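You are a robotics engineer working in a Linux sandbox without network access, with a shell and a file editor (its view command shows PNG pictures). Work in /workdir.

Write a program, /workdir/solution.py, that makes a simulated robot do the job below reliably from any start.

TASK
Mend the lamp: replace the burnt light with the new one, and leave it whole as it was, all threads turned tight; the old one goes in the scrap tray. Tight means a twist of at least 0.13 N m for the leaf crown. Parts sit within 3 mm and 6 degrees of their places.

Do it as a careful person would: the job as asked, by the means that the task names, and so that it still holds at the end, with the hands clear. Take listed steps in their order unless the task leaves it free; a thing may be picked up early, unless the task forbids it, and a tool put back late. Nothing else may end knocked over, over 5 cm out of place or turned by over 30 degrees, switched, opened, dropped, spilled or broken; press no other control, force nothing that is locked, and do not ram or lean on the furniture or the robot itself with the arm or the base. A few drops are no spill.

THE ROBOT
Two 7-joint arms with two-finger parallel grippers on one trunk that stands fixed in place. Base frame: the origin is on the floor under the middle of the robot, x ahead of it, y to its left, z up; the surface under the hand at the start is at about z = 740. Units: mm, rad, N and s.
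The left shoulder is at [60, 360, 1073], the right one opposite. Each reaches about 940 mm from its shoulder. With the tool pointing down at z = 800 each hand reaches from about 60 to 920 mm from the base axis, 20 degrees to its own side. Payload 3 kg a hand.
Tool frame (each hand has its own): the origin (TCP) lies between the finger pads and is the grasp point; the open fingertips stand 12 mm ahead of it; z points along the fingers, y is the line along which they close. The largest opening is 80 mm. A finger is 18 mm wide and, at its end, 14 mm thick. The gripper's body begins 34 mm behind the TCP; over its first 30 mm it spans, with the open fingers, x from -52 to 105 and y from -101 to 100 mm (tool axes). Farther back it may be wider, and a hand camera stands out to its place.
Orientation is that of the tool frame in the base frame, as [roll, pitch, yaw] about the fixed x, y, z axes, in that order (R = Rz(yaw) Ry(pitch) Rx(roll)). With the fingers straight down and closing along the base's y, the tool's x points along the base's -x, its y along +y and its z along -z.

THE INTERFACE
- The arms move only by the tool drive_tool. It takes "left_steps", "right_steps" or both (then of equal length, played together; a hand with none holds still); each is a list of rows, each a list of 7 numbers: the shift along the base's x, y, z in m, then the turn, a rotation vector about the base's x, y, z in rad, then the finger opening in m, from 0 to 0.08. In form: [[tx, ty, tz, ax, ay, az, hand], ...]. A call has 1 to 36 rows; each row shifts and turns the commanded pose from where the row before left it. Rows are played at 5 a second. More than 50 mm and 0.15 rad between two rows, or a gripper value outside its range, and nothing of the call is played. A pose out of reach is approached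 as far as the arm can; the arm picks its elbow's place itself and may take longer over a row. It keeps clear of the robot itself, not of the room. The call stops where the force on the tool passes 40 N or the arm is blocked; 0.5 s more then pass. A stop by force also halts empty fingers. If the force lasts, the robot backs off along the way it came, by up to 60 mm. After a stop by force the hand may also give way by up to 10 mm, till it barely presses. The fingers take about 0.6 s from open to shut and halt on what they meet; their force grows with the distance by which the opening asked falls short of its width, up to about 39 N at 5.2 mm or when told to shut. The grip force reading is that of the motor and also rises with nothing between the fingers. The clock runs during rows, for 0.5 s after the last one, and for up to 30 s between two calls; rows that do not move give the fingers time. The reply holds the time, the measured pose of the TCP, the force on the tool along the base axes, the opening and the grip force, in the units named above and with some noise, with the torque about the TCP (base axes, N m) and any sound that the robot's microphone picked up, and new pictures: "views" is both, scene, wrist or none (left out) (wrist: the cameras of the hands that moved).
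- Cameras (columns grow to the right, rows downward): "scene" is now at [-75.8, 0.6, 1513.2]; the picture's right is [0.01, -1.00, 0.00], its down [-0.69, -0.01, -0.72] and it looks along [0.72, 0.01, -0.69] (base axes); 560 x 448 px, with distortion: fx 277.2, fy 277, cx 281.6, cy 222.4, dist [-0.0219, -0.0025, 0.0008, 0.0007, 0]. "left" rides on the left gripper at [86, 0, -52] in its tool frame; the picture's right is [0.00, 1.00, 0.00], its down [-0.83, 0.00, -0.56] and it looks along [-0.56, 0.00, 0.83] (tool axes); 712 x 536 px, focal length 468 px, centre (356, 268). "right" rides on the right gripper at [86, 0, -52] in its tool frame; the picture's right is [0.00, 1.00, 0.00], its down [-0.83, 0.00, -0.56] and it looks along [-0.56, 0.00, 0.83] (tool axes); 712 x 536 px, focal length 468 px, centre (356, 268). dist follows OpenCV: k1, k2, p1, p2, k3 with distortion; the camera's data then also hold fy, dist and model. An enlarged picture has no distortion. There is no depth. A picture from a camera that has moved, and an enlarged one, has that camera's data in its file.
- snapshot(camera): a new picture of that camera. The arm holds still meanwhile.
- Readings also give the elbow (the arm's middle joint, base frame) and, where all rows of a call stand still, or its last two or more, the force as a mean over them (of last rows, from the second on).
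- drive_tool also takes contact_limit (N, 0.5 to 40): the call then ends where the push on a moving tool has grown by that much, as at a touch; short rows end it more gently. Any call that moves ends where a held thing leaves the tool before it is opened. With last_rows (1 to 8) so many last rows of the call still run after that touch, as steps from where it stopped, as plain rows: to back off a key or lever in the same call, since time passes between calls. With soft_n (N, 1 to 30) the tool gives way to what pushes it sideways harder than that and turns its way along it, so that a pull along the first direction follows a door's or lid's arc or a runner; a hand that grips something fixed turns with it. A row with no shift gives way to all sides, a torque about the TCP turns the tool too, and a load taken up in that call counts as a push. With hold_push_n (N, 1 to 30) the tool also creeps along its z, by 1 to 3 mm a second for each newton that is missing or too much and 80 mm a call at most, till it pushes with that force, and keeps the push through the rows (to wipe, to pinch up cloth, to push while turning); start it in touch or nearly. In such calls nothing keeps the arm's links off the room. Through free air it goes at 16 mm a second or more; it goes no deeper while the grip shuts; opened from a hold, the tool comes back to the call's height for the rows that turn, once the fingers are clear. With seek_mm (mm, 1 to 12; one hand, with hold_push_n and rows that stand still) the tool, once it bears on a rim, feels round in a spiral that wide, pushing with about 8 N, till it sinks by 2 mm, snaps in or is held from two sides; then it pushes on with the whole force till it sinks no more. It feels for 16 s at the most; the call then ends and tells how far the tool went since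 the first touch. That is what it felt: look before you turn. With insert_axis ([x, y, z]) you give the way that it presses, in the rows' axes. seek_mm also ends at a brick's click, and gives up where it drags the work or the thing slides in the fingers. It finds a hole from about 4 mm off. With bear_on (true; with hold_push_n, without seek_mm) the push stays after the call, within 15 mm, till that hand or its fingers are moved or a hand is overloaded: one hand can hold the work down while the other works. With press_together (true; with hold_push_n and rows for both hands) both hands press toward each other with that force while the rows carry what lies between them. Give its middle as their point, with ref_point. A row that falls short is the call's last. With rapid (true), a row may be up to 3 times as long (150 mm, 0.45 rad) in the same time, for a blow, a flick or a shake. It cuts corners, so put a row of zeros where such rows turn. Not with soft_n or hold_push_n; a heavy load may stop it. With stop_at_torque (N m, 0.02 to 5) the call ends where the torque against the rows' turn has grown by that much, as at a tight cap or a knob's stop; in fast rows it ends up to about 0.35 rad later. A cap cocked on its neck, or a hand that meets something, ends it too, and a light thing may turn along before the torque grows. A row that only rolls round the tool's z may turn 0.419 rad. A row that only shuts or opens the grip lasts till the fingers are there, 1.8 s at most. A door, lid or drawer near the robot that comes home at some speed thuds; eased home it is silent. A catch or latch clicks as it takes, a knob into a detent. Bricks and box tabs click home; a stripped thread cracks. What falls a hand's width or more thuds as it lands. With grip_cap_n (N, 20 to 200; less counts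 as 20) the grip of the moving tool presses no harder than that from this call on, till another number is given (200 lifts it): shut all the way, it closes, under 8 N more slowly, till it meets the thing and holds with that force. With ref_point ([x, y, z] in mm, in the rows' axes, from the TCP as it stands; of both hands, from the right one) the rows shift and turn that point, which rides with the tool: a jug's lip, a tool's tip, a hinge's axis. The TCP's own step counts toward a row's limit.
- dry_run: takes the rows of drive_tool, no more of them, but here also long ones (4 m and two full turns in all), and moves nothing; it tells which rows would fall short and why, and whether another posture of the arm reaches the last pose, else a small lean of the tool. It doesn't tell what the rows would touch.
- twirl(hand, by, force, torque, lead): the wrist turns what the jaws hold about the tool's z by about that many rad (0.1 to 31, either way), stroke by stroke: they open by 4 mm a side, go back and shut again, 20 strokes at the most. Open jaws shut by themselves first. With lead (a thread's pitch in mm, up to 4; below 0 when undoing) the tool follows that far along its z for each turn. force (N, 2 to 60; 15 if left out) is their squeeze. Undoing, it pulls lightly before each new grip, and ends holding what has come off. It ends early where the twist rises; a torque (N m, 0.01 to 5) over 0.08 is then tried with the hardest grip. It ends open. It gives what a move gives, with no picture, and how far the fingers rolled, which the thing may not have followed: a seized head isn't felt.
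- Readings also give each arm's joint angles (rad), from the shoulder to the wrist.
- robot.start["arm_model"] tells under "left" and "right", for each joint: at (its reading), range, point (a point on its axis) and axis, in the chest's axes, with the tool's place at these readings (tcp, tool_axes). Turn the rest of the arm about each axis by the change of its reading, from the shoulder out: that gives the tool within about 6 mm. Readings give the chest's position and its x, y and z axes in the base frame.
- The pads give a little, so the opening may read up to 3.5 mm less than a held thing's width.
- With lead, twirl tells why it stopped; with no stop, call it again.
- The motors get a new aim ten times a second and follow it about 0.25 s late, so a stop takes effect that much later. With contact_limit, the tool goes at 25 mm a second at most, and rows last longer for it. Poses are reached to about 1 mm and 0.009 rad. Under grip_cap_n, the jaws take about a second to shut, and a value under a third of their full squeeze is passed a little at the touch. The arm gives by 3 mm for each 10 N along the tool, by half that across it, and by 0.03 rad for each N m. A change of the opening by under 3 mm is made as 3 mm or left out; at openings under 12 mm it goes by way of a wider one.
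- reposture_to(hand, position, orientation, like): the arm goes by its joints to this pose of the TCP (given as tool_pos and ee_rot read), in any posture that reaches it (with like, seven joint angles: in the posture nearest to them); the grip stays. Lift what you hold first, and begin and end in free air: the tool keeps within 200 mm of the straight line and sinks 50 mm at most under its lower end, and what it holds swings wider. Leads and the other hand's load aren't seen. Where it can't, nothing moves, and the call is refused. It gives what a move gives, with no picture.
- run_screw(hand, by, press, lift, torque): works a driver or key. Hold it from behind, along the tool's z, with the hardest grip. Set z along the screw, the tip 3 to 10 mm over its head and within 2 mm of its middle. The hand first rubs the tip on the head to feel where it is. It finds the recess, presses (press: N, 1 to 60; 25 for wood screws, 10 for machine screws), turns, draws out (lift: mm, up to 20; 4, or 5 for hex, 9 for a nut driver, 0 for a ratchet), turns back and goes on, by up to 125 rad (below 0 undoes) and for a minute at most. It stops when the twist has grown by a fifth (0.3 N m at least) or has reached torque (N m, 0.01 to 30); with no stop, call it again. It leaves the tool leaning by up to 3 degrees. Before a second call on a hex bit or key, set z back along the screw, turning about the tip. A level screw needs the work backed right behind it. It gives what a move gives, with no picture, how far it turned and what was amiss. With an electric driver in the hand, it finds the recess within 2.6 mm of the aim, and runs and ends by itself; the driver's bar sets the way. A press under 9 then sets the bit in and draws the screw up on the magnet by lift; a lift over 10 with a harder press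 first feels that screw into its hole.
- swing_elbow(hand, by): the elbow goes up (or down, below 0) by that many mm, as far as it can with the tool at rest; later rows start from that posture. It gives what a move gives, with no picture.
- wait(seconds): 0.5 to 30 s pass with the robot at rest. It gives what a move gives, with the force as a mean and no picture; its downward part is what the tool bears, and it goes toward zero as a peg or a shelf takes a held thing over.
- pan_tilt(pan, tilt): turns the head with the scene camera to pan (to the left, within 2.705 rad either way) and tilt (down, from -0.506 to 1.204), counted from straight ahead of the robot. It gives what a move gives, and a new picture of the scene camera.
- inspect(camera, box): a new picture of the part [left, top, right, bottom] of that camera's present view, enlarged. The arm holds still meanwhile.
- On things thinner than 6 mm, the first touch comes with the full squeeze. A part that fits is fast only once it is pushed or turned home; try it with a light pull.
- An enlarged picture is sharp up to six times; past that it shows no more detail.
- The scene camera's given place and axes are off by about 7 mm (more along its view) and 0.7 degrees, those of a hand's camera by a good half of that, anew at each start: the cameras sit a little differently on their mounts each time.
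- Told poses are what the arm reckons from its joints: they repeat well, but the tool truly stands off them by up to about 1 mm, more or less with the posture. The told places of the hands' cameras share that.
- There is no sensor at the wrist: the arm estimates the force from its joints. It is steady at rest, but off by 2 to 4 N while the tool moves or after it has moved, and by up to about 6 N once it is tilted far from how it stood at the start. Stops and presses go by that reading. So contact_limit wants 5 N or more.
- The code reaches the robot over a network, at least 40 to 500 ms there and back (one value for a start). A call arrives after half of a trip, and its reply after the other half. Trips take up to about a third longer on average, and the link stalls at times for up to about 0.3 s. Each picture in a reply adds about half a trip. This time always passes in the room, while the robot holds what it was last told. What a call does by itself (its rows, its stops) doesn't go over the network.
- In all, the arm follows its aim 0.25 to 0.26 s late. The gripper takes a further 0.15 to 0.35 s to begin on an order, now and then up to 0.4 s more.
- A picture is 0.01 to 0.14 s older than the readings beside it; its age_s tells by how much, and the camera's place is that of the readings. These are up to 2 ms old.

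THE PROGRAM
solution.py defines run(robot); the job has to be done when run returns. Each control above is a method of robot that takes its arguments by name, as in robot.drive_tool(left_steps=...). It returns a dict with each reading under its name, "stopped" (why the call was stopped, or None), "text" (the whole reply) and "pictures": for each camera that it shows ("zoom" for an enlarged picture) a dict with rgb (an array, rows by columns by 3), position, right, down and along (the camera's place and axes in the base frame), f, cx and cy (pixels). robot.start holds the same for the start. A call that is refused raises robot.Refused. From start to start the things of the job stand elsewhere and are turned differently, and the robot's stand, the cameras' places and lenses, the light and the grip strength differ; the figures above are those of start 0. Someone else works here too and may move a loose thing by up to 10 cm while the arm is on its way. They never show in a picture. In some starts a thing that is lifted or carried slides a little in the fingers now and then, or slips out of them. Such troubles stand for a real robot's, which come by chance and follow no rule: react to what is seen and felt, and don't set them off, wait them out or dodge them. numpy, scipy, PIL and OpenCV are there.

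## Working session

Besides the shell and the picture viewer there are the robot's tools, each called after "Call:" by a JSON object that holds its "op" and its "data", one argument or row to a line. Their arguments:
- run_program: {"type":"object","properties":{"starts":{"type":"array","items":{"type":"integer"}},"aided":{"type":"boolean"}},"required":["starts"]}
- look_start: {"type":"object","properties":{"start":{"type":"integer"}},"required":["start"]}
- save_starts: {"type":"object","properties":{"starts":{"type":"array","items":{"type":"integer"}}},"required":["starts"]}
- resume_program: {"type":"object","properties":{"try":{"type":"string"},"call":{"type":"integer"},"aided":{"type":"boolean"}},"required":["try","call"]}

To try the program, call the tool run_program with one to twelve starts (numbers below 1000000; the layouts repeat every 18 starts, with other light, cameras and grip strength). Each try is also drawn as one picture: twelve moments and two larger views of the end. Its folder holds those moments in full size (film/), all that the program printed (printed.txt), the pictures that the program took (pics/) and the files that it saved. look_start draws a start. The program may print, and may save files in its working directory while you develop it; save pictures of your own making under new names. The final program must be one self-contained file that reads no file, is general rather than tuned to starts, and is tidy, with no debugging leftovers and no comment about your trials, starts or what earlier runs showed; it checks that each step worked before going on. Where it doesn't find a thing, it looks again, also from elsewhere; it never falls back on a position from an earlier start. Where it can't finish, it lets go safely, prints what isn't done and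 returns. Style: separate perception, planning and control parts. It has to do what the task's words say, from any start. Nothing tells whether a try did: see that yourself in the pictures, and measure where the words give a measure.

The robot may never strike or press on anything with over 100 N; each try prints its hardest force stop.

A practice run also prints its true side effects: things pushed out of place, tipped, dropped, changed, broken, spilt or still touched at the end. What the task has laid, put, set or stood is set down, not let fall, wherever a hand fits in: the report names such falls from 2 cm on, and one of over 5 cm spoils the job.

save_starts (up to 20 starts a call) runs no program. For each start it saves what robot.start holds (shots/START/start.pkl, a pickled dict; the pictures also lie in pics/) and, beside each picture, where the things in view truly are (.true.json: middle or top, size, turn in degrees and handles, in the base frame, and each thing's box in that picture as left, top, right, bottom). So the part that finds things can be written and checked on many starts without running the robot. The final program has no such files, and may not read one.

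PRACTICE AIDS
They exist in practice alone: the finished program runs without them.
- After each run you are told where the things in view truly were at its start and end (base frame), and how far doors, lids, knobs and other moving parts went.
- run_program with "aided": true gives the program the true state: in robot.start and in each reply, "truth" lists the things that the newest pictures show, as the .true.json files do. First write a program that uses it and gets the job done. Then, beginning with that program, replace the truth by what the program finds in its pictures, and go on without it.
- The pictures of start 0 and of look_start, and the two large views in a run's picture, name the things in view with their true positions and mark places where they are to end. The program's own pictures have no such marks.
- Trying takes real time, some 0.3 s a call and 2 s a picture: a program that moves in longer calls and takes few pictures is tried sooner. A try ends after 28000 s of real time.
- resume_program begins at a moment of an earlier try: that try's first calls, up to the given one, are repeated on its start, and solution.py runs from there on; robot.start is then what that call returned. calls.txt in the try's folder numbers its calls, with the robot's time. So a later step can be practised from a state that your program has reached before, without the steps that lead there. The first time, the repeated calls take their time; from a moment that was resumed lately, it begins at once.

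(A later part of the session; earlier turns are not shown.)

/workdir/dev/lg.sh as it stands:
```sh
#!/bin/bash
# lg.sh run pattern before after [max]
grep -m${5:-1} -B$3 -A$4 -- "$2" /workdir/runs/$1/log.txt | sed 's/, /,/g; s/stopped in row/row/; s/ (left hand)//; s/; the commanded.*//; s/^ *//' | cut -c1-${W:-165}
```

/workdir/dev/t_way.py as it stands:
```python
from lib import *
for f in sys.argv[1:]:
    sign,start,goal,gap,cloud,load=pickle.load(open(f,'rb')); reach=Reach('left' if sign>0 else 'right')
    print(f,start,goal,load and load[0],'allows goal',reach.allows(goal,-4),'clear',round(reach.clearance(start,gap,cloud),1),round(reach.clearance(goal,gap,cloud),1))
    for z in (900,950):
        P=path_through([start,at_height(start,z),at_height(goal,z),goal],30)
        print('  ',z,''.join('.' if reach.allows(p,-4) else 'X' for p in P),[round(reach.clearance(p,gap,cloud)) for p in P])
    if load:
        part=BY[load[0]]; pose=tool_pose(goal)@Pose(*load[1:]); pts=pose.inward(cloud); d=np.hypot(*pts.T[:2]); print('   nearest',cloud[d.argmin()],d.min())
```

```bash
cd /workdir; python dev/t_way.py runs/012_start[0237]/noway1.pkl | cut -c1-330; grep -h -m1 DRY runs/012_start*/log.txt | cut -c1-300; W=300 dev/lg.sh 012_start4 "blocked" 2 1;  grep -h "tighten" runs/012_start[4]/log.txt | grep roll | sed 's/, /,/g; s/fingers rolled/r/' | cut -c1-200;
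```

```text
runs/012_start0/noway1.pkl [576.29 258.37 837.71  -0.19   0.62] [734.63 209.37 916.    -0.22   0.  ] None allows goal True clear 50.0 -3.0
   900 .......... [50, 50, 50, 50, 50, 50, 38, 19, -4, -3]
   950 ............ [50, 50, 50, 50, 50, 50, 50, 50, 30, -4, -4, -3]
runs/012_start2/noway1.pkl [ 400.  -500.  1090.    -1.2    0. ] [578.23  71.93 842.82   0.77   0.8 ] None allows goal True clear 50.0 50.0
   900 ....XXXXXXXXXXXX............. [50, 50, 50, 50, 50, 50, 50, 50, 50, 50, 50, 50, 50, 50, 50, 50, 50, 50, 50, 50, 50, 50, 50, 50, 50, 50, 41, 46, 50]
   950 ....XXXXXXXXXX............... [50, 50, 50, 50, 50, 50, 50, 50, 50, 50, 50, 50, 50, 50, 50, 50, 50, 50, 50, 50, 50, 50, 50, 50, 50, 50, 41, 47, 50]
runs/012_start3/noway1.pkl [560.75 134.94 802.4    0.78   0.7 ] [ 760.42 -230.7   801.02   -5.2     0.7 ] burnt light allows goal True clear 47.8 35.2
   900 ..........................XXXXXXXXXX................... [50, 50, 50, 50, 50, 50, 50, 50, 50, 50, 50, 50, 50, 50, 50, 50, 50, 50, 50, 50, 50, 50, 50, 50, 50, 50, 50, 50, 50, 50, 50, 50, 50, 50, 50, 43, 39, 34, 35, 39, 47, 50, 50, 50, 50, 50, 50, 50, 50, 50, 50, 50, 50, 50, 35]
   950 ...........................XXXXXXXXXXX................... [50, 50, 50, 50, 50, 50, 50, 50, 50, 50, 50, 50, 50, 50, 50, 50, 50, 50, 50, 50, 50, 50, 50, 50, 50, 50, 50, 50, 50, 50, 50, 50, 50, 50, 50, 50, 50, 50, 50, 50, 50, 50, 50, 50, 50, 50, 50, 50, 50, 50, 50, 50, 50, 50, 50, 50, 35]
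   nearest [ 792.34 -205.62  751.  ] 38.72777198150974
runs/012_start7/noway1.pkl [487.77 163.64 844.84   0.1    0.6 ] [683.64   9.3  932.08  -0.51   0.6 ] frosted diffuser allows goal True clear 50.0 50.0
   900 .X........... [50, 50, 50, 50, 50, 50, 50, 50, 50, 39, 31, 45, 50]
   950 .XXX.......... [50, 50, 50, 50, 50, 50, 50, 50, 50, 50, 50, 50, 50, 50]
   nearest [685.37   8.35 768.02] 0.22954010878485048
   DRY right right hand would fall short: row 17, 18, 19, 20, 21, 22, 23, 24, 25, 26 (row 17: the arm would meet the other arm; short by 4.0 mm and 0.017 rad; another posture of the arm reaches the last pose)
SEE pose_in_hand burnt light [774.4,-88.8,783.5] tilt 0.0  ERR [-0.5,0.2] z 784.0 tilt 0 ag [0.72] 0.5s
#196 338 l set_down>travel [772.6,-88.5,775.2] -0.07 0.712 e [0.1,0.8,-0.3] F [-0.4,1.5,-2.0] Mz -0.02 g 26.4 
#197 340 l set_down>feel [773.4,-89.3,762.5] -0.07 0.712 e [0.9,-0.0,9.0] F [-0.7,1.4,-0.5] Mz -0.1 g 26.4 [0.724,1.258,-0.272,1.082,-0.586,0.264,-1.969][318.0,161.2,1094.1]the left forearm leant on something,up to 17 N | stops so far: 1 | row 9: the arm was blocked (forearm on something outside)
PRINT setback: row 9: the arm was blocked (forearm on something outside)
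#371 616 l screw_on>tighten [785.6,159.4,869.6] 0.73 0.0 e [-0.7,-1.2,-0.5] F [-0.4,0.9,-1.2] Mz -0.03 g 41.6 stops so far: 5 | r: 3.194 | strokes: 2
#375 629 l screw_on>tighten [784.6,159.2,869.0] 0.73 0.002 e [-1.7,-1.4,-0.4] F [-0.6,0.2,-0.9] Mz -0.22 g 41.2 stops so far: 5 | r: 3.194 | strokes: 2
#379 642 l screw_on>tighten [784.9,159.2,868.8] 0.74 -0.002 e [-1.4,-1.4,-0.7] F [1.1,1.5,-0.3] Mz -0.11 g 40.8 stops so far: 5 | r: 3.194 | strokes: 2
#383 656 l screw_on>tighten [784.3,159.6,868.1] 0.73 0.002 e [-2.0,-1.0,-0.5] F [-0.3,1.2,0.1] Mz -0.04 g 40.8 stops so far: 5 | r: 3.194 | strokes: 2
#387 669 l screw_on>tighten [785.0,159.5,868.4] 0.74 0.002 e [-1.3,-1.1,0.3] F [-0.5,0.5,-0.5] Mz -0.12 g 41.2 stops so far: 5 | r: 3.194 | strokes: 2
#391 682 l screw_on>tighten [785.3,160.7,867.2] 0.73 -0.003 e [-1.0,0.1,-1.0] F [-0.8,0.4,-1.7] Mz -0.13 g 41.2 stops so far: 5 | r: 3.194 | strokes: 2
#395 703 l screw_on>tighten [785.9,160.3,867.0] -3.01 0.0 e [-0.4,-0.3,-0.1] F [0.6,0.8,-1.5] Mz -0.09 g 41.6 stops so far: 5 | r: 1.518 | strokes: 3 | stopped: the twist at the wrist rose to the torq
```

```bash
cd /workdir; dev/lg.sh 012_start3 "took something" 20 0 | grep -v PIC; dev/lg.sh 012_start3 "shade isn't where" 12 0 | grep -v PIC; grep "PIC.*lift\|PRINT\|PIC.*set_down" runs/012_start3/log.txt | cut -c1-70 | sed -n 5,12p; grep -n -m1 -B6 "DRY" runs/012_start2/log.txt | cut -c1-100 | head -7
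```

```text
#109 159 l park>set_down [587.5,43.5,809.4] -0.44 0.195 e [-0.0,0.4,0.1] F [-1.3,-0.6,0.4] Mz -0.08 g 60.6 
SEE confirm brass collar [587.2,43.2,740.1] tilt 0.0  ERR [-0.8,1.2] z 740.0 tilt 0 ag [0.7] 0.1s
#111 160 l close_in>set_opening [587.5,43.4,809.2] -0.44 0.195 e [-0.0,0.3,-0.1] F [-1.2,-0.5,0.5] Mz -0.08 g 75.4 
#113 162 l close_in>travel [783.9,11.5,884.4] -0.45 0.295 e [-0.1,-0.1,0.4] F [-1.5,0.1,1.3] Mz -0.05 g 75.4 
SEE confirm citrine shade [785.2,11.4,768.0] tilt 0.1  ERR [-0.9,1.4] z 768.0 tilt 0 ag [0.8] 0.1s
#115 163 l pick>close_in [783.7,11.4,884.2] -0.45 0.297 e [-0.3,-0.2,0.2] F [-1.2,0.7,0.7] Mz -0.04 g 75.4 
#116 166 l close_in>feel [784.3,11.6,827.8] -0.45 0.297 e [0.3,0.0,-0.3] F [0.7,-0.1,2.3] Mz 0.03 g 75.4 
#117 168 l grasp>set_opening [784.2,11.5,827.8] -0.45 0.297 e [0.2,-0.1,-0.3] F [0.5,0.0,2.1] Mz 0.03 g 54.8 
SEE pose_in_hand citrine shade [785.4,11.2,767.7] tilt 0.0  ERR [-0.7,1.4] z 768.0 tilt 0 ag [0.66] 1.0s
#119 170 l carry>lift [785.1,10.7,828.7] -0.45 0.297 e [-0.0,-0.2,-0.1] F [-0.1,1.4,0.8] Mz -0.01 g 54.8 
#120 176 l lift>feel [784.8,10.5,931.5] -0.45 0.297 e [-0.3,-0.4,-0.3] F [-0.7,-0.3,0.6] Mz 0.06 g 54.8 
SEE pose_in_hand citrine shade [785.3,10.1,872.0] tilt 0.0  ERR [-1.4,1.3] z 872.0 tilt 0 ag [0.63] 0.9s
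SEE sight_foot lamp foot [785.5,11.2,740.0] tilt 0.0  ERR [0.5,1.2] z 740.0 tilt 0 ag [] 0.1s
#122 183 l lift>feel [785.6,10.5,830.5] -0.45 0.299 e [0.5,-0.4,2.7] F [-1.1,-1.1,5.4] Mz 0.02 g 54.8 
#123 184 l release>ease [785.6,10.5,830.5] -0.45 0.297 e [0.5,-0.4,0.0] F [-1.2,-1.0,3.1] Mz 0.01 g 54.8 
#124 185 l release>set_opening [785.5,10.4,830.6] -0.45 0.293 e [0.4,-0.5,0.1] F [-0.6,-0.6,1.8] Mz 0.04 g 74.8 
PRINT setback: the citrine shade took something along
#194 304 l lift>feel [783.7,11.7,871.4] -0.45 0.194 e [0.4,-0.4,42.0] F [-1.5,0.5,-1.7] Mz -0.11 g 53.9 row 3: TOUCH
#195 306 l lift>feel [783.8,11.6,854.4] -0.45 0.197 e [0.5,-0.5,25.0] F [-0.8,-0.2,1.8] Mz -0.01 g 53.9 row 6: TOUCH
#196 307 l lift>feel [784.1,11.4,854.4] -0.45 0.195 e [0.8,-0.7,25.0] F [-1.2,-0.5,1.9] Mz -0.01 g 53.9 row 3: TOUCH
#197 308 l release>ease [784.1,11.4,854.4] -0.45 0.195 e [0.8,-0.7,0.0] F [-1.4,-0.5,1.8] Mz -0.01 g 53.9 
#198 308 l release>set_opening [784.1,11.4,854.4] -0.45 0.195 e [0.8,-0.7,0.0] F [-1.0,-0.6,1.6] Mz -0.01 g 74.8 
PRINT setback: the citrine shade took something along
#199 309 l recover>set_opening [784.1,11.4,854.4] -0.45 0.195 e [0.8,-0.7,0.0] F [-0.9,-0.6,1.3] Mz -0.01 g 79.8 
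#200 313 l recover>feel [783.3,11.5,914.9] -0.45 0.195 e [-0.0,-0.6,-0.1] F [-0.5,-0.3,1.2] Mz -0.09 g 79.8 
#201 314 l close_in>set_opening [783.4,11.6,914.9] -0.45 0.195 e [0.1,-0.5,-0.1] F [-0.4,-0.3,1.2] Mz -0.1 g 74.8 
#203 315 l close_in>travel [784.4,9.8,903.6] -0.45 0.3 e [-0.1,-0.5,-0.2] F [-0.1,-0.6,2.0] Mz 0.04 g 74.8 
SEE confirm citrine shade None ag [0.19] 0.1s
PRINT setback: the citrine shade isn't where it was
#121 PIC 20 take_off>park>carry>lift>look_in_hand>look
PRINT setback: the citrine shade took something along
#138 PIC 23 take_off>park>carry>lift>look_in_hand>look
PRINT setback: the citrine shade took something along
#154 PIC 26 take_off>park>carry>lift>look_in_hand>look
PRINT setback: the citrine shade took something along
#171 PIC 29 take_off>park>carry>lift>look_in_hand>look
PRINT setback: the citrine shade took something along
172-     SEE confirm burnt light [684.5, 110.4, 767.8] tilt 0.0  ERR [-0.5, 0.4] z 768.0 tilt 0 ag [
173-#169 268 l pull_light>close_in [685.6, 113.0, 883.5] -1.98 0.719 e [-0.5, 0.4, -0.5] F [1.2, -1.
174-#170 272 l close_in>feel [685.6, 112.1, 784.9] -1.98 0.719 e [-0.5, -0.5, -0.3] F [1.1, -0.6, 0.
175-#171 274 l close_in>centre [686.6, 113.4, 784.8] -1.98 0.719 e [0.2, 0.6, -0.4] F [0.9, -0.5, -0
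176-#172 275 l close_in>centre [685.8, 112.3, 785.0] -1.98 0.719 e [-0.3, -0.0, -0.2] F [1.0, -0.7, 
177-#173 276 l grasp>set_opening [685.8, 112.3, 785.0] -1.98 0.719 e [-0.3, -0.0, -0.2] F [0.8, -0.7
178:   DRY right right hand would fall short: row 17, 18, 19, 20, 21, 22, 23, 24, 25, 26 (row 17: th
```

```bash
cd /workdir && ls . src dev runs | head -120 && wc -l src/*.py && cat dev/build.sh dev/ed.py dev/lg.sh
```

```text
.:
__pycache__
dev
pics
runs
shots
solution.py
src
start0

dev:
a1.py
a2.py
build.sh
e1.py
e2.py
e3.py
e4.py
e5.py
ed.py
lg.sh
lib.py
lying.py
mont.py
mounts.pkl
pick.py
show.py
slides.py
t_cal.py
t_col.py
t_cr.py
t_find.py
t_hand.py
t_lamp.py
t_map.py
t_map2.py
t_plan.py
t_prof.py
t_rod.py
t_sh.py
t_sh2.py
t_sh3.py
t_sh4.py
t_way.py
v5.py
wrap.py
xlib.py

runs:
002_start1
003_start2
004_start2
005_start2
006_start2
007_start3
008_start0
008_start11
008_start6
008_start7
009_start0
009_start1
009_start10
009_start11
009_start2
009_start3
009_start4
009_start5
009_start6
009_start7
009_start8
009_start9
010_start0
010_start1
010_start3
010_start5
011_start0
011_start1
011_start2
011_start3
011_start4
011_start5
011_start6
011_start7
012_start0
012_start1
012_start2
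012_start3
012_start4
012_start6
012_start7

src:
p0_head.py
p1_things.py
p2_view.py
p3_fit.py
p4_find.py
p5_plan.py
p6_arm.py
p7_job.py
   84 src/p0_head.py
  125 src/p1_things.py
  185 src/p2_view.py
  102 src/p3_fit.py
  155 src/p4_find.py
  436 src/p5_plan.py
  181 src/p6_arm.py
  436 src/p7_job.py
 1704 total
#!/bin/bash
# build.sh [extra files...]: no args = clean final file; "dev" adds the logging wrapper
cd /workdir; cat src/p*.py > solution.py
if [ "$1" = dev ]; then shift; cat dev/wrap.py "$@" >> solution.py; fi
python -m py_compile solution.py && wc -l solution.py; python -m pyflakes solution.py 2>/dev/null
def sub(f,a,b):
    f='/workdir/src/'+[x for x in __import__('os').listdir('/workdir/src') if x.startswith(f)][0] if not f.startswith('/') else f
    s=open(f).read(); assert s.count(a)==1,(f,a,s.count(a)); open(f,'w').write(s.replace(a,b))
def between(f,a,b,new):
    f='/workdir/src/'+[x for x in __import__('os').listdir('/workdir/src') if x.startswith(f)][0]
    s=open(f).read(); assert s.count(a)==1,(a,s.count(a)); i=s.index(a); j=s.index(b,i+1) if b else len(s); open(f,'w').write(s[:i]+new+s[j:])
#!/bin/bash
# lg.sh run pattern before after [max]
grep -m${5:-1} -B$3 -A$4 -- "$2" /workdir/runs/$1/log.txt | sed 's/, /,/g; s/stopped in row/row/; s/ (left hand)//; s/; the commanded.*//; s/^ *//' | cut -c1-${W:-165}
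```

```bash
cd /workdir && cat src/p0_head.py src/p1_things.py src/p2_view.py src/p3_fit.py
```

```text
"""Mend the pineapple lamp: take it apart, swap the ring light, rebuild it and tighten the crown.

The file has four parts: what is known of the things, perception (pictures to poses), planning
(poses to hand postures and paths) and control (the robot calls and the job itself).
Lengths are in mm, angles in rad, forces in N, all in the base frame unless said otherwise.
"""
import copy
import itertools
from contextlib import suppress
from dataclasses import dataclass, field
from functools import cached_property, lru_cache, partial

import cv2
import numpy as np
from scipy.optimize import least_squares
from scipy.spatial.transform import Rotation

UP = np.array([0.0, 0.0, 1.0])
TABLE_Z = 740.0
FOOT_TOP = 768.0
ROD_TOP = 859.0


def unit(vectors):
    return vectors / np.maximum(np.linalg.norm(vectors, axis=-1, keepdims=True), 1e-9)


def turn_by(vector):
    return Rotation.from_rotvec(vector).as_matrix()


def heading(angle):
    return np.stack([np.cos(angle), np.sin(angle), np.zeros_like(angle)], -1)


def wrapped(angle):
    return (angle + np.pi) % (2 * np.pi) - np.pi


def swing(start, end):
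    """The least turn that takes one direction to another, as a rotation vector."""
    cross = np.cross(start, end)
    return unit(cross) * np.arctan2(np.linalg.norm(cross), start @ end)


@dataclass(frozen=True, eq=False)
class Pose:
    """A frame in the room. A thing's frame lies in the middle of its underside, with z toward its top."""
    place: np.ndarray
    turn: np.ndarray = field(default_factory=lambda: np.eye(3))

    @property
    def axis(self):
        return self.turn[:, 2]

    @property
    def tilt(self):
        return np.arccos(np.clip(self.axis[2], -1, 1))

    def at(self, height):
        return self.place + height * self.axis

    def outward(self, points):
        return points @ self.turn.T + self.place

    def inward(self, points):
        return (points - self.place) @ self.turn

    def __matmul__(self, inner):
        return Pose(self.outward(inner.place), self.turn @ inner.turn)

    def inverse(self):
        return Pose(self.inward(np.zeros(3)), self.turn.T)

    def shifted(self, shift):
        return Pose(self.place + shift, self.turn)

    def turned(self, vector, pivot):
        turn = turn_by(vector)
        return Pose(pivot + turn @ (self.place - pivot), turn @ self.turn)


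def standing(xy, z, yaw=0.0):
    return Pose(np.array([xy[0], xy[1], z], float), turn_by(yaw * UP))


# ======================================================================================
# The things
# ======================================================================================

@dataclass(frozen=True, eq=False)
class Round:
    """A turned shape. Its corners are (height, radius) pairs."""
    name: str
    outline: tuple      # corners of the outer wall, from the bottom up
    bore: tuple         # corners of the inner wall
    rims: tuple         # the circles that show as edges in a picture
    smooth: tuple       # the (low, high) stretch of the outer wall whose sides show as clean edges
    tint: tuple = ()    # its colours, as ranges of red / green, blue / green and green
    seat: float = FOOT_TOP      # the height of its underside in the whole lamp

    @property
    def height(self):
        return self.outline[-1][0]

    @property
    def radius(self):
        return max(radius for _, radius in self.outline)

    def radius_at(self, height):
        return np.interp(height, *zip(*self.outline))

    @cached_property
    def skin(self):
        """Points all over its outer wall."""
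        heights = np.linspace(0, self.height, int(self.height / 9) + 2)
        ring = heading(np.linspace(0, 2 * np.pi, int(self.radius) + 2, endpoint=False))
        return (self.radius_at(heights)[:, None, None] * ring + heights[:, None, None] * UP).reshape(-1, 3)

    def hides(self, points, eye, slack=0.2):
        """Which points its material hides from an eye (all in its own frame)."""
        toward, span = unit(eye - points), np.hypot(self.height / 2, self.radius)
        nearest = ((self.height / 2 * UP - points) * toward).sum(-1)
        sight = points + np.maximum(nearest + np.arange(-span, span, 0.8)[:, None], 0.4)[..., None] * toward
        radius, height = np.hypot(sight[..., 0], sight[..., 1]), sight[..., 2]
        return ((height > slack) & (height < self.height - slack) & (radius < self.radius_at(height) - slack)
                & (radius > np.interp(height, *zip(*self.bore)) + slack)).any(0)

    def edges(self, eye):
        """Points on the edges that an eye sees, and the edges' directions (all in its own frame)."""
        points, directions = [], []
        for height, radius in self.rims:
            angles = np.linspace(0, 2 * np.pi, int(18 + 2.5 * radius), endpoint=False)
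            points.append(radius * heading(angles) + height * UP)
            directions.append(heading(angles + np.pi / 2))
        for side in (-1, 1):
            heights = np.arange(self.smooth[0] + 1.0, self.smooth[1], 1.6)
            radii = self.radius_at(heights)
            slopes = self.radius_at(heights + 0.5) - self.radius_at(heights - 0.5)
            cosines = (radii + slopes * (eye[2] - heights)) / max(np.hypot(*eye[:2]), 1e-6)
            outward = heading(np.arctan2(eye[1], eye[0]) + side * np.arccos(np.clip(cosines, -1, 1)))
            grazed = np.abs(cosines) < 0.9
            points.append((radii[:, None] * outward + heights[:, None] * UP)[grazed])
            directions.append((slopes[:, None] * outward + UP)[grazed])
        points, directions = np.concatenate(points), np.concatenate(directions)
        apparent = np.linalg.norm(np.cross(unit(directions), unit(eye - points)), axis=1)
        seen = np.diff(np.floor(np.cumsum(apparent)), prepend=0) > 0      # evenly spaced as the eye sees them
        seen[seen] = ~self.hides(points[seen], eye)
        return points[seen], directions[seen]


@dataclass(frozen=True, eq=False)
class Block:
    """A box, known in pictures by the outline of its top."""
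    name: str
    half: tuple
    height: float
    corner: float
    tint: tuple

    @cached_property
    def skin(self):
        """Its corners."""
        return np.array(list(itertools.product((-1, 1), (-1, 1), (0, 1)))) * (*self.half, self.height)

    def covers(self, points, margin=0.0):
        """Which points (in its own frame) lie over or under it."""
        return (np.abs(points[..., :2]) <= np.add(self.half, margin)).all(-1)

    def edges(self, eye=None):
        points, directions = [], []
        for along, side in itertools.product((0, 1), (-1, 1)):
            direction, outward = np.eye(3)[along], side * np.eye(3)[1 - along]
            steps = np.linspace(-1, 1, 24)[:, None] * (self.half[along] - self.corner)
            points.append(steps * direction + self.half[1 - along] * outward + self.height * UP)
            directions.append(np.tile(direction, (24, 1)))
        return np.concatenate(points), np.concatenate(directions)


MAT_TINT = ((0.66, 0.97), (1.1, 1.5), (20, 220))
WHITE = ((0.83, 1.08), (0.89, 1.12), (85, 400))
LIGHT = dict(outline=((0, 14), (14, 14), (15, 13)), bore=((0, 3.6), (15, 3.6)),
             rims=((14, 14), (15, 13), (15, 3.6), (0, 14), (0, 3.7)), smooth=(0, 14))
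NEW_LIGHT = Round("new light", **LIGHT, tint=WHITE)
BURNT_LIGHT = Round("burnt light", **LIGHT, tint=((1.12, 1.65), (0.35, 0.88), (25, 170)))
DIFFUSER = Round("frosted diffuser", outline=((0, 17.3), (58.5, 17.3), (61, 15.5)),
                 bore=((0, 15), (58, 15), (58.1, 3.7), (61, 3.7)),
                 rims=((58.5, 17.3), (61, 15.5), (61, 3.7), (0, 17.3), (0, 15)), smooth=(0, 58),
                 tint=WHITE)
SHADE = Round("citrine shade",
              outline=((0, 21.7), (8, 25.8), (16, 27.3), (32, 28.6), (40, 28.6), (56, 27.1), (64, 25.4), (72, 21.7)),
              bore=((0, 19.4), (72, 19.4)), rims=((72, 21.7), (72, 19.4), (0, 21.7), (0, 19.4)), smooth=(0, 0),
              tint=((0.98, 2.0), (0.0, 0.66), (18, 400)))
COLLAR = Round("brass collar", outline=((0, 16), (2, 17.5), (4.9, 17.5), (5, 21.3), (13, 21.3), (14, 20.6)),
               bore=((0, 3.6), (14, 3.6)), rims=((14, 20.6), (14, 3.6), (5, 21.3), (0, 16)), smooth=(5, 13),
               tint=((0.85, 1.7), (0.15, 1.06), (20, 400)), seat=835.0)
CROWN = Round("leaf crown", outline=((0, 13), (14, 13), (14.1, 10.5), (32, 11.5), (45, 2)),
              bore=((0, 3), (12, 3), (12.1, -1), (45, -1)), rims=((0, 13), (14, 13), (0, 3.5)), smooth=(0, 14),
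              tint=((0.0, 0.68), (0.0, 0.92), (14, 200)), seat=849.0)
ROD = Round("rod", outline=((0, 3), (90, 3), (91, 2.1)), bore=((0, -1), (91, -1)), rims=((91, 2.1),), smooth=(0, 0))
FOOT = Block("lamp foot", half=(50, 50), height=26.0, corner=5, tint=((0.85, 1.12), (0.6, 1.06), (90, 400)))
TRAY = Block("scrap tray", half=(55, 45), height=22.0, corner=12, tint=((1.6, 6.0), (0.75, 1.35), (10, 160)))
CLEAT = Block("cleat", half=(7, 43), height=14.0, corner=0, tint=())
CLEAT_PLACES = [standing(58 * heading(way), 0, way) for way in np.arange(4) * np.pi / 2]      # in the foot's frame
STACK = (DIFFUSER, SHADE, COLLAR, CROWN)        # what goes on the rod after the light, in that order
TRAY_FLOOR = 744.0
LED_RING = 8.8
THREAD_PITCH = 1.0
THREAD_LENGTH = 4.0


# ======================================================================================
# Perception
# ======================================================================================

FINGERS_ROW = 380       # the hand's own fingers show below this row of its camera's picture


def sample(image, pixels):
    """The image's values at a table of pixels."""
    if not pixels.size:
        return np.zeros(pixels.shape[:2] + image.shape[2:])
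    return cv2.remap(image, np.nan_to_num(pixels).astype(np.float32), None, cv2.INTER_LINEAR,
                     borderMode=cv2.BORDER_REPLICATE)


class View:
    """A picture with its camera: where points of the room fall in it, and the other way round."""

    def __init__(self, picture, mount=np.zeros(6), balance=np.ones(3)):
        self.rgb, self.balance = picture["rgb"], balance
        self.told = Pose(np.array(picture["position"], float),
                         np.array([picture["right"], picture["down"], picture["along"]], float).T)
        self.position = self.told.outward(mount[:3])
        self.axes = turn_by(mount[3:]) @ self.told.turn.T
        self.focal = np.array([picture["f"], picture.get("fy", picture["f"])], float)
        self.centre = np.array([picture["cx"], picture["cy"]], float) - 0.5
        self.radial = np.asarray(picture.get("dist", (0, 0)), float)[:2]
        self.size = np.array(self.rgb.shape[1::-1])
        self.known = {}         # round things, with their poses, that may hide others
        self.rough = False      # whether it shows no more than a silhouette

    def depth(self, points):
        return (points - self.position) @ self.axes[2]

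    def project(self, points):
        local = (points - self.position) @ self.axes.T
        flat = local[..., :2] / np.maximum(local[..., 2:], 1.0)
        if self.radial.any():
            square = np.minimum((flat ** 2).sum(-1, keepdims=True), 3.0)
            flat = flat * (1 + self.radial[0] * square + self.radial[1] * square ** 2)
        return flat * self.focal + self.centre

    def rays(self, pixels):
        flat = bent = (np.asarray(pixels, float) - self.centre) / self.focal
        for _ in range(4 * bool(self.radial.any())):
            square = (flat ** 2).sum(-1, keepdims=True)
            flat = bent / (1 + self.radial[0] * square + self.radial[1] * square ** 2)
        return np.concatenate([flat, np.ones_like(flat[..., :1])], -1) @ self.axes

    def on_level(self, pixels, z):
        rays = self.rays(pixels)
        return self.position + rays * ((z - self.position[2]) / np.minimum(rays[..., 2], -1e-3))[..., None]

    def inside(self, pixels, margin=0):
        return ((pixels >= margin) & (pixels <= self.size - 1 - margin)).all(-1)

    def colours(self, pixels):
        """The white-balanced colours at the pixels."""
        return sample(self.rgb, pixels) * self.balance.astype(np.float32)

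    def shows(self, points, tint):
        """Which points of a table of points are seen in that tint."""
        pixels = self.project(points)
        return self.inside(pixels) & has_tint(self.colours(pixels), tint)

    def with_picture(self, rgb, rough=False):
        view = copy.copy(self)
        view.rgb, view.size, view.rough = rgb, np.array(rgb.shape[1::-1]), rough
        view.__dict__.pop("grain", None)
        return view

    def above_fingers(self):
        return self.with_picture(self.rgb[:FINGERS_ROW])

    def silhouette(self, shape, others=(), smoothing=3):
        """The same view, showing only a soft mask of what has the shape's tint and is none of the others."""
        mask = has_tint(cv2.blur(self.rgb, (3, 3)) * self.balance, shape.tint).astype(np.uint8)
        for other, pose in others:
            mask[self.patch(other, pose)] = 0
        mask = cv2.medianBlur(cv2.morphologyEx(mask, cv2.MORPH_OPEN, np.ones((3, 3))), smoothing).astype(np.float32)
        return self.with_picture(np.dstack([cv2.GaussianBlur(100 * mask, (0, 0), 2.0)] * 3), rough=True)

    def overlook(self, shape, pose):
        """Count the outline of a known thing as no edge."""
        outline = cv2.morphologyEx(self.patch(shape, pose).astype(np.uint8), cv2.MORPH_GRADIENT, np.ones((9, 9)))
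        self.grain[outline > 0] = 0

    def patch(self, shape, pose):
        """The mask of the pixels that a thing covers."""
        points, mask = pose.outward(shape.skin), np.zeros(self.rgb.shape[:2], np.uint8)
        if self.depth(points).min() > 20:
            cv2.fillConvexPoly(mask, cv2.convexHull(self.project(points).round().astype(np.int32)), 1)
        return mask > 0

    @cached_property
    def grain(self):
        """For each pixel, the way that an edge runs there (as a doubled angle), from 0 to 1 long."""
        smooth = cv2.GaussianBlur(self.rgb.astype(np.float32), (0, 0), 1.0)
        across, down = (cv2.Sobel(smooth, cv2.CV_32F, k, 1 - k, scale=0.125) for k in (1, 0))
        sums = np.dstack([(across ** 2 - down ** 2).sum(2), 2 * (across * down).sum(2), (across ** 2 + down ** 2).sum(2)])
        sums = cv2.GaussianBlur(sums, (0, 0), 0.8)
        return sums[..., :2] / (sums[..., 2:] + 25.0)


def level_grid(low, high, step, z):
    xs, ys = (np.arange(a, b, step) for a, b in zip(low, high))
    return np.stack([*np.meshgrid(xs, ys, indexing="ij"), np.full((len(xs), len(ys)), z)], -1)


def has_tint(colours, tint):
    red, green, blue = np.moveaxis(colours + 4.0, -1, 0)
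    return np.all([(low <= value) & (value <= high) for value, (low, high) in zip((red / green, blue / green, green), tint)], 0)


def white_balance(pictures):
    """The gains that give the mat, which fills most of the table, its usual colour."""
    grid, colours = level_grid((450, -250), (850, 450), 8, TABLE_Z), []
    for view in map(View, pictures):
        pixels = view.project(grid)
        colours.append(view.colours(pixels)[view.inside(pixels)])
    return np.array([80, 98, 120]) / np.median(np.concatenate(colours), 0)


def mat_texture(view, grid):
    """The mat's mottling laid flat on the grid, and where it is seen."""
    pixels = view.project(grid)
    colours = cv2.GaussianBlur(view.colours(pixels), (0, 0), 1.0)
    seen = (view.inside(pixels, 3) & has_tint(colours, MAT_TINT)).astype(np.uint8)
    seen = cv2.erode(cv2.morphologyEx(seen, cv2.MORPH_CLOSE, np.ones((5, 5))), np.ones((9, 9)))
    light = np.log(colours.sum(-1) + 10)
    return light - cv2.GaussianBlur(light, (0, 0), 4.0), seen


def match_mat(views, half=18, reach=15):
    """Pixel pairs that show the same spot of the mat: (first view, second view, pixels, pixels)."""
    middles = np.array([view.on_level(view.centre, TABLE_Z)[:2] for view in views])
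    low = middles.min(0) - 260
    grid = level_grid(low, middles.max(0) + 260, 1.0, TABLE_Z)
    maps = [mat_texture(view, grid) for view in views]
    whole = [cv2.erode(seen, np.ones((2 * half + 1,) * 2)) for _, seen in maps]
    wide, pairs = half + reach, []
    for a, b in itertools.combinations(range(len(views)), 2):
        spots = []
        for i, j in np.argwhere((whole[a] & whole[b])[wide:-wide:28, wide:-wide:28]) * 28 + wide:
            fit = cv2.matchTemplate(maps[b][0][i - wide:i + wide + 1, j - wide:j + wide + 1],
                                    maps[a][0][i - half:i + half + 1, j - half:j + half + 1], cv2.TM_CCOEFF_NORMED)
            u, v = np.unravel_index(fit.argmax(), fit.shape)
            if fit[u, v] > 0.6 and 0 < min(u, v) and max(u, v) < 2 * reach:
                spots.append([i, j, i + u - reach + peak_offset(*fit[u - 1:u + 2, v]),
                              j + v - reach + peak_offset(*fit[u, v - 1:v + 2])])
        if len(spots) >= 4:
            spots = np.array(spots).reshape(-1, 2, 2) + low
            spots = np.concatenate([spots, np.full((len(spots), 2, 1), TABLE_Z)], -1)
            pairs.append((a, b, views[a].project(spots[:, 0]), views[b].project(spots[:, 1])))
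    return pairs


def peak_offset(before, at, after):
    """Where a parabola through three even samples peaks, counted from the middle one."""
    return np.clip(0.5 * (after - before) / np.maximum(2 * at - before - after, 1e-9), -0.5, 0.5)


def calibrate_mount(pictures, balance):
    """How a hand camera truly sits on its mount (shift and turn), or None if the pictures don't tell.

    The same spots of the flat mat must come out at the same place from every posture of the hand.
    """
    pairs = match_mat([View(picture, balance=balance) for picture in pictures])
    if len({index for pair in pairs for index in pair[:2]}) < 4:
        return None

    def misses(unknown):
        views = [View(picture, unknown[:6]) for picture in pictures]

        def spot(view, pixels):
            near = view.on_level(pixels, TABLE_Z)[:, :2] - views[1].position[:2]
            return view.on_level(pixels, TABLE_Z + unknown[6] + near @ unknown[7:])[:, :2]

        gaps = [(spot(views[a], first) - spot(views[b], second)).ravel() for a, b, first, second in pairs]
        return np.concatenate(gaps + [unknown * [0.05, 0.05, 0.05, 30, 30, 30, 1.0, 300, 300]])

    fit = least_squares(misses, np.zeros(9), loss="soft_l1", f_scale=0.4, x_scale=[1] * 3 + [0.003] * 3 + [1] + [0.003] * 2)
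    return fit.x[:6] if np.median(np.abs(fit.fun)) < 0.6 else None


@dataclass
class Fit:
    pose: Pose
    support: float      # grows with the length of edge that the pictures bear out
    agreement: float    # the share of its edges that they bear out


def outline_in(view, shape, pose):
    """Points around a shape's silhouette, and its directions there (in the shape's own frame)."""
    pixels = view.project(pose.outward(shape.skin))
    hull = cv2.convexHull(pixels.astype(np.float32), returnPoints=False)[:, 0]
    hull = np.append(hull, hull[0])
    lengths = np.linalg.norm(np.diff(pixels[hull], axis=0), axis=1) * max(view.depth(pose.place), 1.0) / view.focal[0]
    around = np.append(0, np.cumsum(lengths))
    steps = np.arange(0.5, min(around[-1], 400), 1.6)
    points = np.stack([np.interp(steps, around, values) for values in shape.skin[hull].T], -1)
    return points, unit(np.diff(shape.skin[hull], axis=0))[np.searchsorted(around, steps) - 1]


def edges_in(view, shape, pose):
    """A shape's edge points in the room, with their pixels and the edge normals there."""
    points, directions = outline_in(view, shape, pose) if view.rough else shape.edges(pose.inward(view.position))
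    points, directions = pose.outward(points), directions @ pose.turn.T
    for other, where in view.known.items():
        if other is not shape and np.hypot(*(where.place - pose.place)[:2]) < 120:
            seen = ~other.hides(where.inward(points), where.inward(view.position))
            points, directions = points[seen], directions[seen]
    pixels = view.project(points)
    return points, pixels, unit(view.project(points + 0.1 * directions) - pixels)[:, ::-1] * [1, -1]


def edge_match(shape, pose, views, shifts=np.zeros((1, 3))):
    """How the pictures' edges follow the shape's, for each shift: the support and the agreement of a Fit."""
    total, count = 0.0, 0
    for view in views:
        points, _, normals = edges_in(view, shape, pose)
        pixels = view.project(points + shifts[:, None])
        wanted = np.stack([normals[:, 0] ** 2 - normals[:, 1] ** 2, 2 * normals[:, 0] * normals[:, 1]], -1)
        seen = view.inside(pixels)
        total, count = total + ((sample(view.grain, pixels) * wanted).sum(2) * seen).sum(1), count + seen.sum(1)
    return total - 0.2 * count, total / np.maximum(count, 25)


def nearest_edges(view, pixels, normals, reach):
    """For each pixel, how far along its normal the picture has an edge, and how clear that is (0 to 1)."""
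    steps = np.arange(-reach - 1.5, reach + 1.6, 0.5)
    line = pixels[:, None] + steps[:, None] * normals[:, None]
    along = (normals[:, ::-1] * [1, -1])[:, None]
    colours = sum(view.colours(line + k * along) for k in (-1.5, -0.5, 0.5, 1.5)) / 4
    slope = np.linalg.norm(colours[:, 4:] + colours[:, 3:-1] - colours[:, 1:-3] - colours[:, :-4], axis=-1) / 3
    before, at, after, steps = slope[:, :-2], slope[:, 1:-1], slope[:, 2:], steps[3:-3]
    clear = (at >= before) * (at >= after) * at ** 2 / (at ** 2 + 36.0)
    best = np.arange(len(at)), (clear * at ** 0.3 * np.exp(-(steps / reach) ** 2)).argmax(1)
    return steps[best[1]] + peak_offset(before[best], at[best], after[best]), clear[best] * view.inside(pixels, 4)


def leeway(shifts, turns=(0, 0, 0), axes=np.eye(3)):
    """How far a fit may move a pose along and about three axes: a row of shift and turn for each."""
    return np.kron(np.eye(2), axes.T) * np.concatenate([shifts, turns])[:, None]


def refine(shape, pose, views, play):
    """The pose near the given one at which the shape's edges lie on those in the pictures."""
    moved = np.zeros(len(play))
    for reach in (6, 4, 3, 2, 2):
        pivot, slopes, misses, weights = pose.at(shape.height / 2), [], [], []
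        for view in views:
            points, pixels, normals = edges_in(view, shape, pose)
            miss, clear = nearest_edges(view, pixels, normals, reach)
            motion = play[:, None, :3] + np.cross(play[:, None, 3:], points - pivot)
            slopes.append(((view.project(points + 0.01 * motion) - pixels) * normals).sum(-1).T / 0.01)
            misses.append(miss)
            weights.append(clear)
        slopes, misses, weights = map(np.concatenate, (slopes, misses, weights))
        step = np.zeros(len(play))
        for scale in (reach, reach / 2, reach / 4, reach / 4):
            trust = weights / (1 + ((misses - slopes @ step) / scale) ** 2)
            step = np.linalg.solve(slopes.T * trust @ slopes + np.eye(len(play)), slopes.T * trust @ misses - moved)
        moved += step
        pose = pose.turned(step @ play[:, 3:], pivot).shifted(step @ play[:, :3])
    return pose


def disc(reach, step, first=np.eye(3)[0], second=np.eye(3)[1]):
    """Shifts that cover a disc in the plane of two directions."""
    ticks = step * np.arange(-(reach // step), reach // step + 1)
    grid = np.stack(np.meshgrid(ticks, ticks), -1).reshape(-1, 2)
    return grid[np.hypot(*grid.T) <= reach] @ np.array([first, second])


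def best_fit(shape, guesses, shifts, views, play, tries=2):
    """The best fit that starts from one of the guesses, moved by one of the shifts."""
    scores = np.array([edge_match(shape, guess, views, shifts)[0] for guess in guesses])
    fits = []
    for _ in range(tries):
        guess, shift = np.unravel_index(scores.argmax(), scores.shape)
        scores[guess, np.linalg.norm(shifts - shifts[shift], axis=1) < 4] = -np.inf
        pose = refine(shape, guesses[guess].shifted(shifts[shift]), views, play)
        fits.append(Fit(pose, *np.ravel(edge_match(shape, pose, views))))
    return max(fits, key=lambda fit: fit.support)
```

```bash
cd /workdir && cat src/p4_find.py
```

```text
def looks_right(part, fit, views):
    """Whether the edges and the colours in the pictures bear a fitted part out."""
    for view in views:
        patch = view.patch(part, fit.pose)
        for other, pose in view.known.items():
            if other is not part and view.depth(pose.at(other.height / 2)) < view.depth(fit.pose.at(part.height / 2)) - 20:
                patch &= ~view.patch(other, pose)
        if patch.sum() < 100 or has_tint(view.rgb[patch] * view.balance, part.tint).mean() < 0.35:
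            return False
    return fit.agreement > (0.27 if part in (SHADE, CROWN) else 0.36)


def confirm(part, pose, views, reach=10):
    """The part's pose if it still rests about where and as it was thought to, else None."""
    level = np.sin(pose.tilt) < 0.05
    fit = best_fit(part, [pose], disc(reach, 0.8), views, leeway((5, 5, 0.3 if level else 1), [0.004 if level else 0.1] * 3))
    return fit.pose if looks_right(part, fit, views) else None


def find_on_rod(part, rod, views):
    """The pose of a part that sits at any height on the rod, or None."""
    shifts = disc(2.2, 0.7)[:, None] + np.arange(0, ROD_TOP - part.seat + 1)[:, None] * UP
    fit = best_fit(part, [standing(rod.place, part.seat)], shifts.reshape(-1, 3), views, leeway((2, 2, 2), (0.005, 0.005, 0)))
    return fit.pose if looks_right(part, fit, views) else None


def light_is_covered(rod, view):
    """Whether the diffuser is seen down on the foot, rather than the light inside it."""
    diffuser, light = (best_fit(part, [rod], disc(2.2, 0.7), [view], leeway((0.5, 0.5, 0.2))) for part in (DIFFUSER, NEW_LIGHT))
    return diffuser.support > max(light.support, 17)


def pose_in_hand(part, pose, tool, view, resting):
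    """The pose of a held part, or None if it isn't there.

    One picture tells little of depth, so the plainest story that fits it is taken: a part that still rests has
    at most been pushed sideways, and a lifted one has stayed put, or else has slid down and turned between the pads.
    """
    across = unit(np.cross(tool.turn[:, 1], UP))
    play = partial(leeway, axes=np.stack([across, tool.turn[:, 1], UP], 1))
    views = [view, view.silhouette(part, smoothing=21)] if part is SHADE else [view]
    turned = [pose.turned(angle * tool.turn[:, 1], tool.place) for angle in np.linspace(-0.48, 0.48, 17)]
    put = play((1, 0.3, 0.1), (0.002,) * 3) if resting else play((0.1, 0.3, 0.7), (0.003, 0.006, 0.003))
    stories = [(1.0, [pose], np.zeros((1, 3)), put),
               (1.1, turned, np.arange(-14, 8, 0.5)[:, None] * UP, play((0.2, 0.5, 3), (0.01, 0.04, 0.01))),
               (1.5, turned, disc(14, 1.0, across, UP), play((3, 1, 3), (0.01, 0.05, 0.01)))]
    fits = [(best_fit(part, guesses, shifts, views, give, min(len(guesses), 4)), doubt) for doubt, guesses, shifts, give in stories]
    fit, _ = max(fits, key=lambda entry: entry[0].support / entry[1] - 10 * entry[1])
    return fit.pose if looks_right(part, fit, [view]) else None


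def upside_down(part, pose):
    return pose.turned(np.pi * pose.turn[:, 0], pose.at(part.height / 2))


def diodes_on_top(pose, views):
    """The pose of the new light, turned over if need be, so that the face with the eight diodes is its top."""
    sides = [(face, view) for face in (pose, upside_down(NEW_LIGHT, pose)) for view in views]
    face, view = max(sides, key=lambda side: side[0].axis @ unit(side[1].position - side[0].place))
    angles = np.linspace(0, 2 * np.pi, 64, endpoint=False)
    blue = view.colours(view.project(face.outward(LED_RING * heading(angles[None]) + NEW_LIGHT.height * UP)))[0, :, 2]
    return face if abs(blue @ np.exp(8j * angles)) > 0.035 * blue.sum() else upside_down(NEW_LIGHT, face)


def peaks(grid, strength, least, apart, most):
    """The grid's points at which the strength peaks, the strongest first."""
    strength = strength.copy()
    for _ in range(most):
        if strength.max() < least:
            return
        spot = grid[np.unravel_index(strength.argmax(), strength.shape)]
        strength[np.linalg.norm((grid - spot)[..., :2], axis=-1) < apart] = 0
        yield spot


def find_part(part, views, floor, others, grounds):
    """The pose of a part that stands or lies in any way on the floor (a 4 mm grid of points), or None.

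    Others and grounds list known things with their poses: those that it isn't on, and those that it may be on.
    """
    views = [view.above_fingers() for view in views]
    masks = [view.silhouette(part, others) for view in views]
    for view, (shape, pose) in itertools.product(views + masks, [*others, *grounds]):
        view.overlook(shape, pose)
    middles = floor + min(part.height / 2, part.radius) * UP
    tinted = np.min([np.where(mask.inside(mask.project(middles)), sample(mask.rgb, mask.project(middles))[..., 0], 0)
                     for mask in masks], 0)
    fits = []
    for spot in peaks(floor, cv2.GaussianBlur(tinted, (0, 0), part.radius / 7) * np.isfinite(floor[..., 2]), 33, 28, 8):
        step = np.clip(min(view.depth(spot) for view in views) / 150, 1.3, 2.5)
        upright = Pose(spot)
        lying = [Pose(spot + part.radius * UP - part.height / 2 * heading(way), turn_by(np.pi / 2 * heading(way + np.pi / 2)))
                 for way in np.linspace(0, 2 * np.pi, 32, endpoint=False)]
        for guesses, play in (([upright], leeway((5, 5, 1))), ([upside_down(part, upright)], leeway((5, 5, 1))),
                              ([upright, upside_down(part, upright)] + lying, leeway((5, 5, 2), (0.1, 0.1, 0.2)))):
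            fit = best_fit(part, guesses, disc(18, step), views + masks, play, tries=min(len(guesses), 4))
            fit.support *= 1.0 if len(guesses) == 1 else 0.93
            fits.append(fit)
    fits = [fit for fit in fits if fit.agreement > 0.4 and looks_right(part, fit, views)]
    if not fits:
        return None
    pose = max(fits, key=lambda fit: fit.support).pose
    return diodes_on_top(pose, views) if part is NEW_LIGHT else pose


def spot_lamp(view):
    """Roughly where the whole lamp stands, or None: green over amber over a pale foot, with mat around it."""
    grid = level_grid((350, -500), (1000, 700), 4, 0.0)
    signs = [(CROWN.tint, [(0, 0, z) for z in (856, 866, 876)]),
             (SHADE.tint, [(0, y, z) for y in (-14, 14) for z in (785, 805, 825)]),
             (FOOT.tint, [(x, y, FOOT_TOP) for x in (-35, 0, 35) for y in (-40, 40)]),
             (MAT_TINT, [100 * heading(way) + TABLE_Z * UP for way in np.linspace(1.5, 4.8, 8)])]
    strength = np.prod([np.mean([view.shows(grid + point, tint) for point in points], 0) for tint, points in signs], 0)
    return next(peaks(grid + TABLE_Z * UP, cv2.GaussianBlur(strength, (0, 0), 1.0), 0.15, 1, 1), None)


def fit_block(block, guesses, reach, views):
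    """The pose of the foot or the tray, within reach of one of the guesses, or None."""
    views = [view.above_fingers() for view in views]
    fit = best_fit(block, guesses, disc(reach, 1.5), views, leeway((5, 5, 0.05), (0, 0, 0.05)), tries=3)
    inner = fit.pose.outward(block.edges()[0] * [0.85, 0.85, 1])[None]
    tinted = max(view.shows(inner, block.tint).mean() for view in views)
    return fit.pose if fit.agreement > 0.42 and tinted > 0.3 else None


def find_foot(spot, views):
    return fit_block(FOOT, [standing(spot, TABLE_Z, yaw) for yaw in np.linspace(-0.75, 0.8, 24)], 55, views)


def sight_foot(foot, view):
    """The pose of the foot if it still stands about there, centred under the rod's tip where that shows, else None."""
    foot = fit_block(FOOT, [foot], 6, [view])
    if foot is None:
        return None
    rod = best_fit(ROD, [standing(foot.place, FOOT_TOP)], disc(3, 0.4), [view], leeway((3, 3, 0.05)))
    return foot.shifted((rod.pose.place - foot.place) * [1, 1, 0]) if rod.agreement > 0.55 else foot


def find_tray(view):
    grid = level_grid((350, -600), (1000, 700), 5, TABLE_Z + TRAY.height / 2)
    for spot in peaks(grid, cv2.GaussianBlur(view.shows(grid, TRAY.tint).astype(float), (0, 0), 6), 0.4, 90, 3):
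        pose = fit_block(TRAY, [standing(spot, TABLE_Z, yaw) for yaw in np.linspace(0, np.pi, 40, endpoint=False)], 24, [view])
        if pose is not None:
            return pose
    return None


def bare_mat(view, grid):
    """Where on the grid a view shows the bare mat: the largest stretch of its tint."""
    tinted = view.with_picture(cv2.blur(view.rgb, (3, 3))).shows(grid, MAT_TINT).astype(np.uint8)
    regions = cv2.connectedComponents(cv2.erode(tinted, np.ones((3, 3))), connectivity=4)[1]
    largest = regions == np.bincount(regions.ravel(), minlength=2)[1:].argmax() + 1
    return cv2.dilate(largest.astype(np.uint8), np.ones((3, 3))) > 0
```

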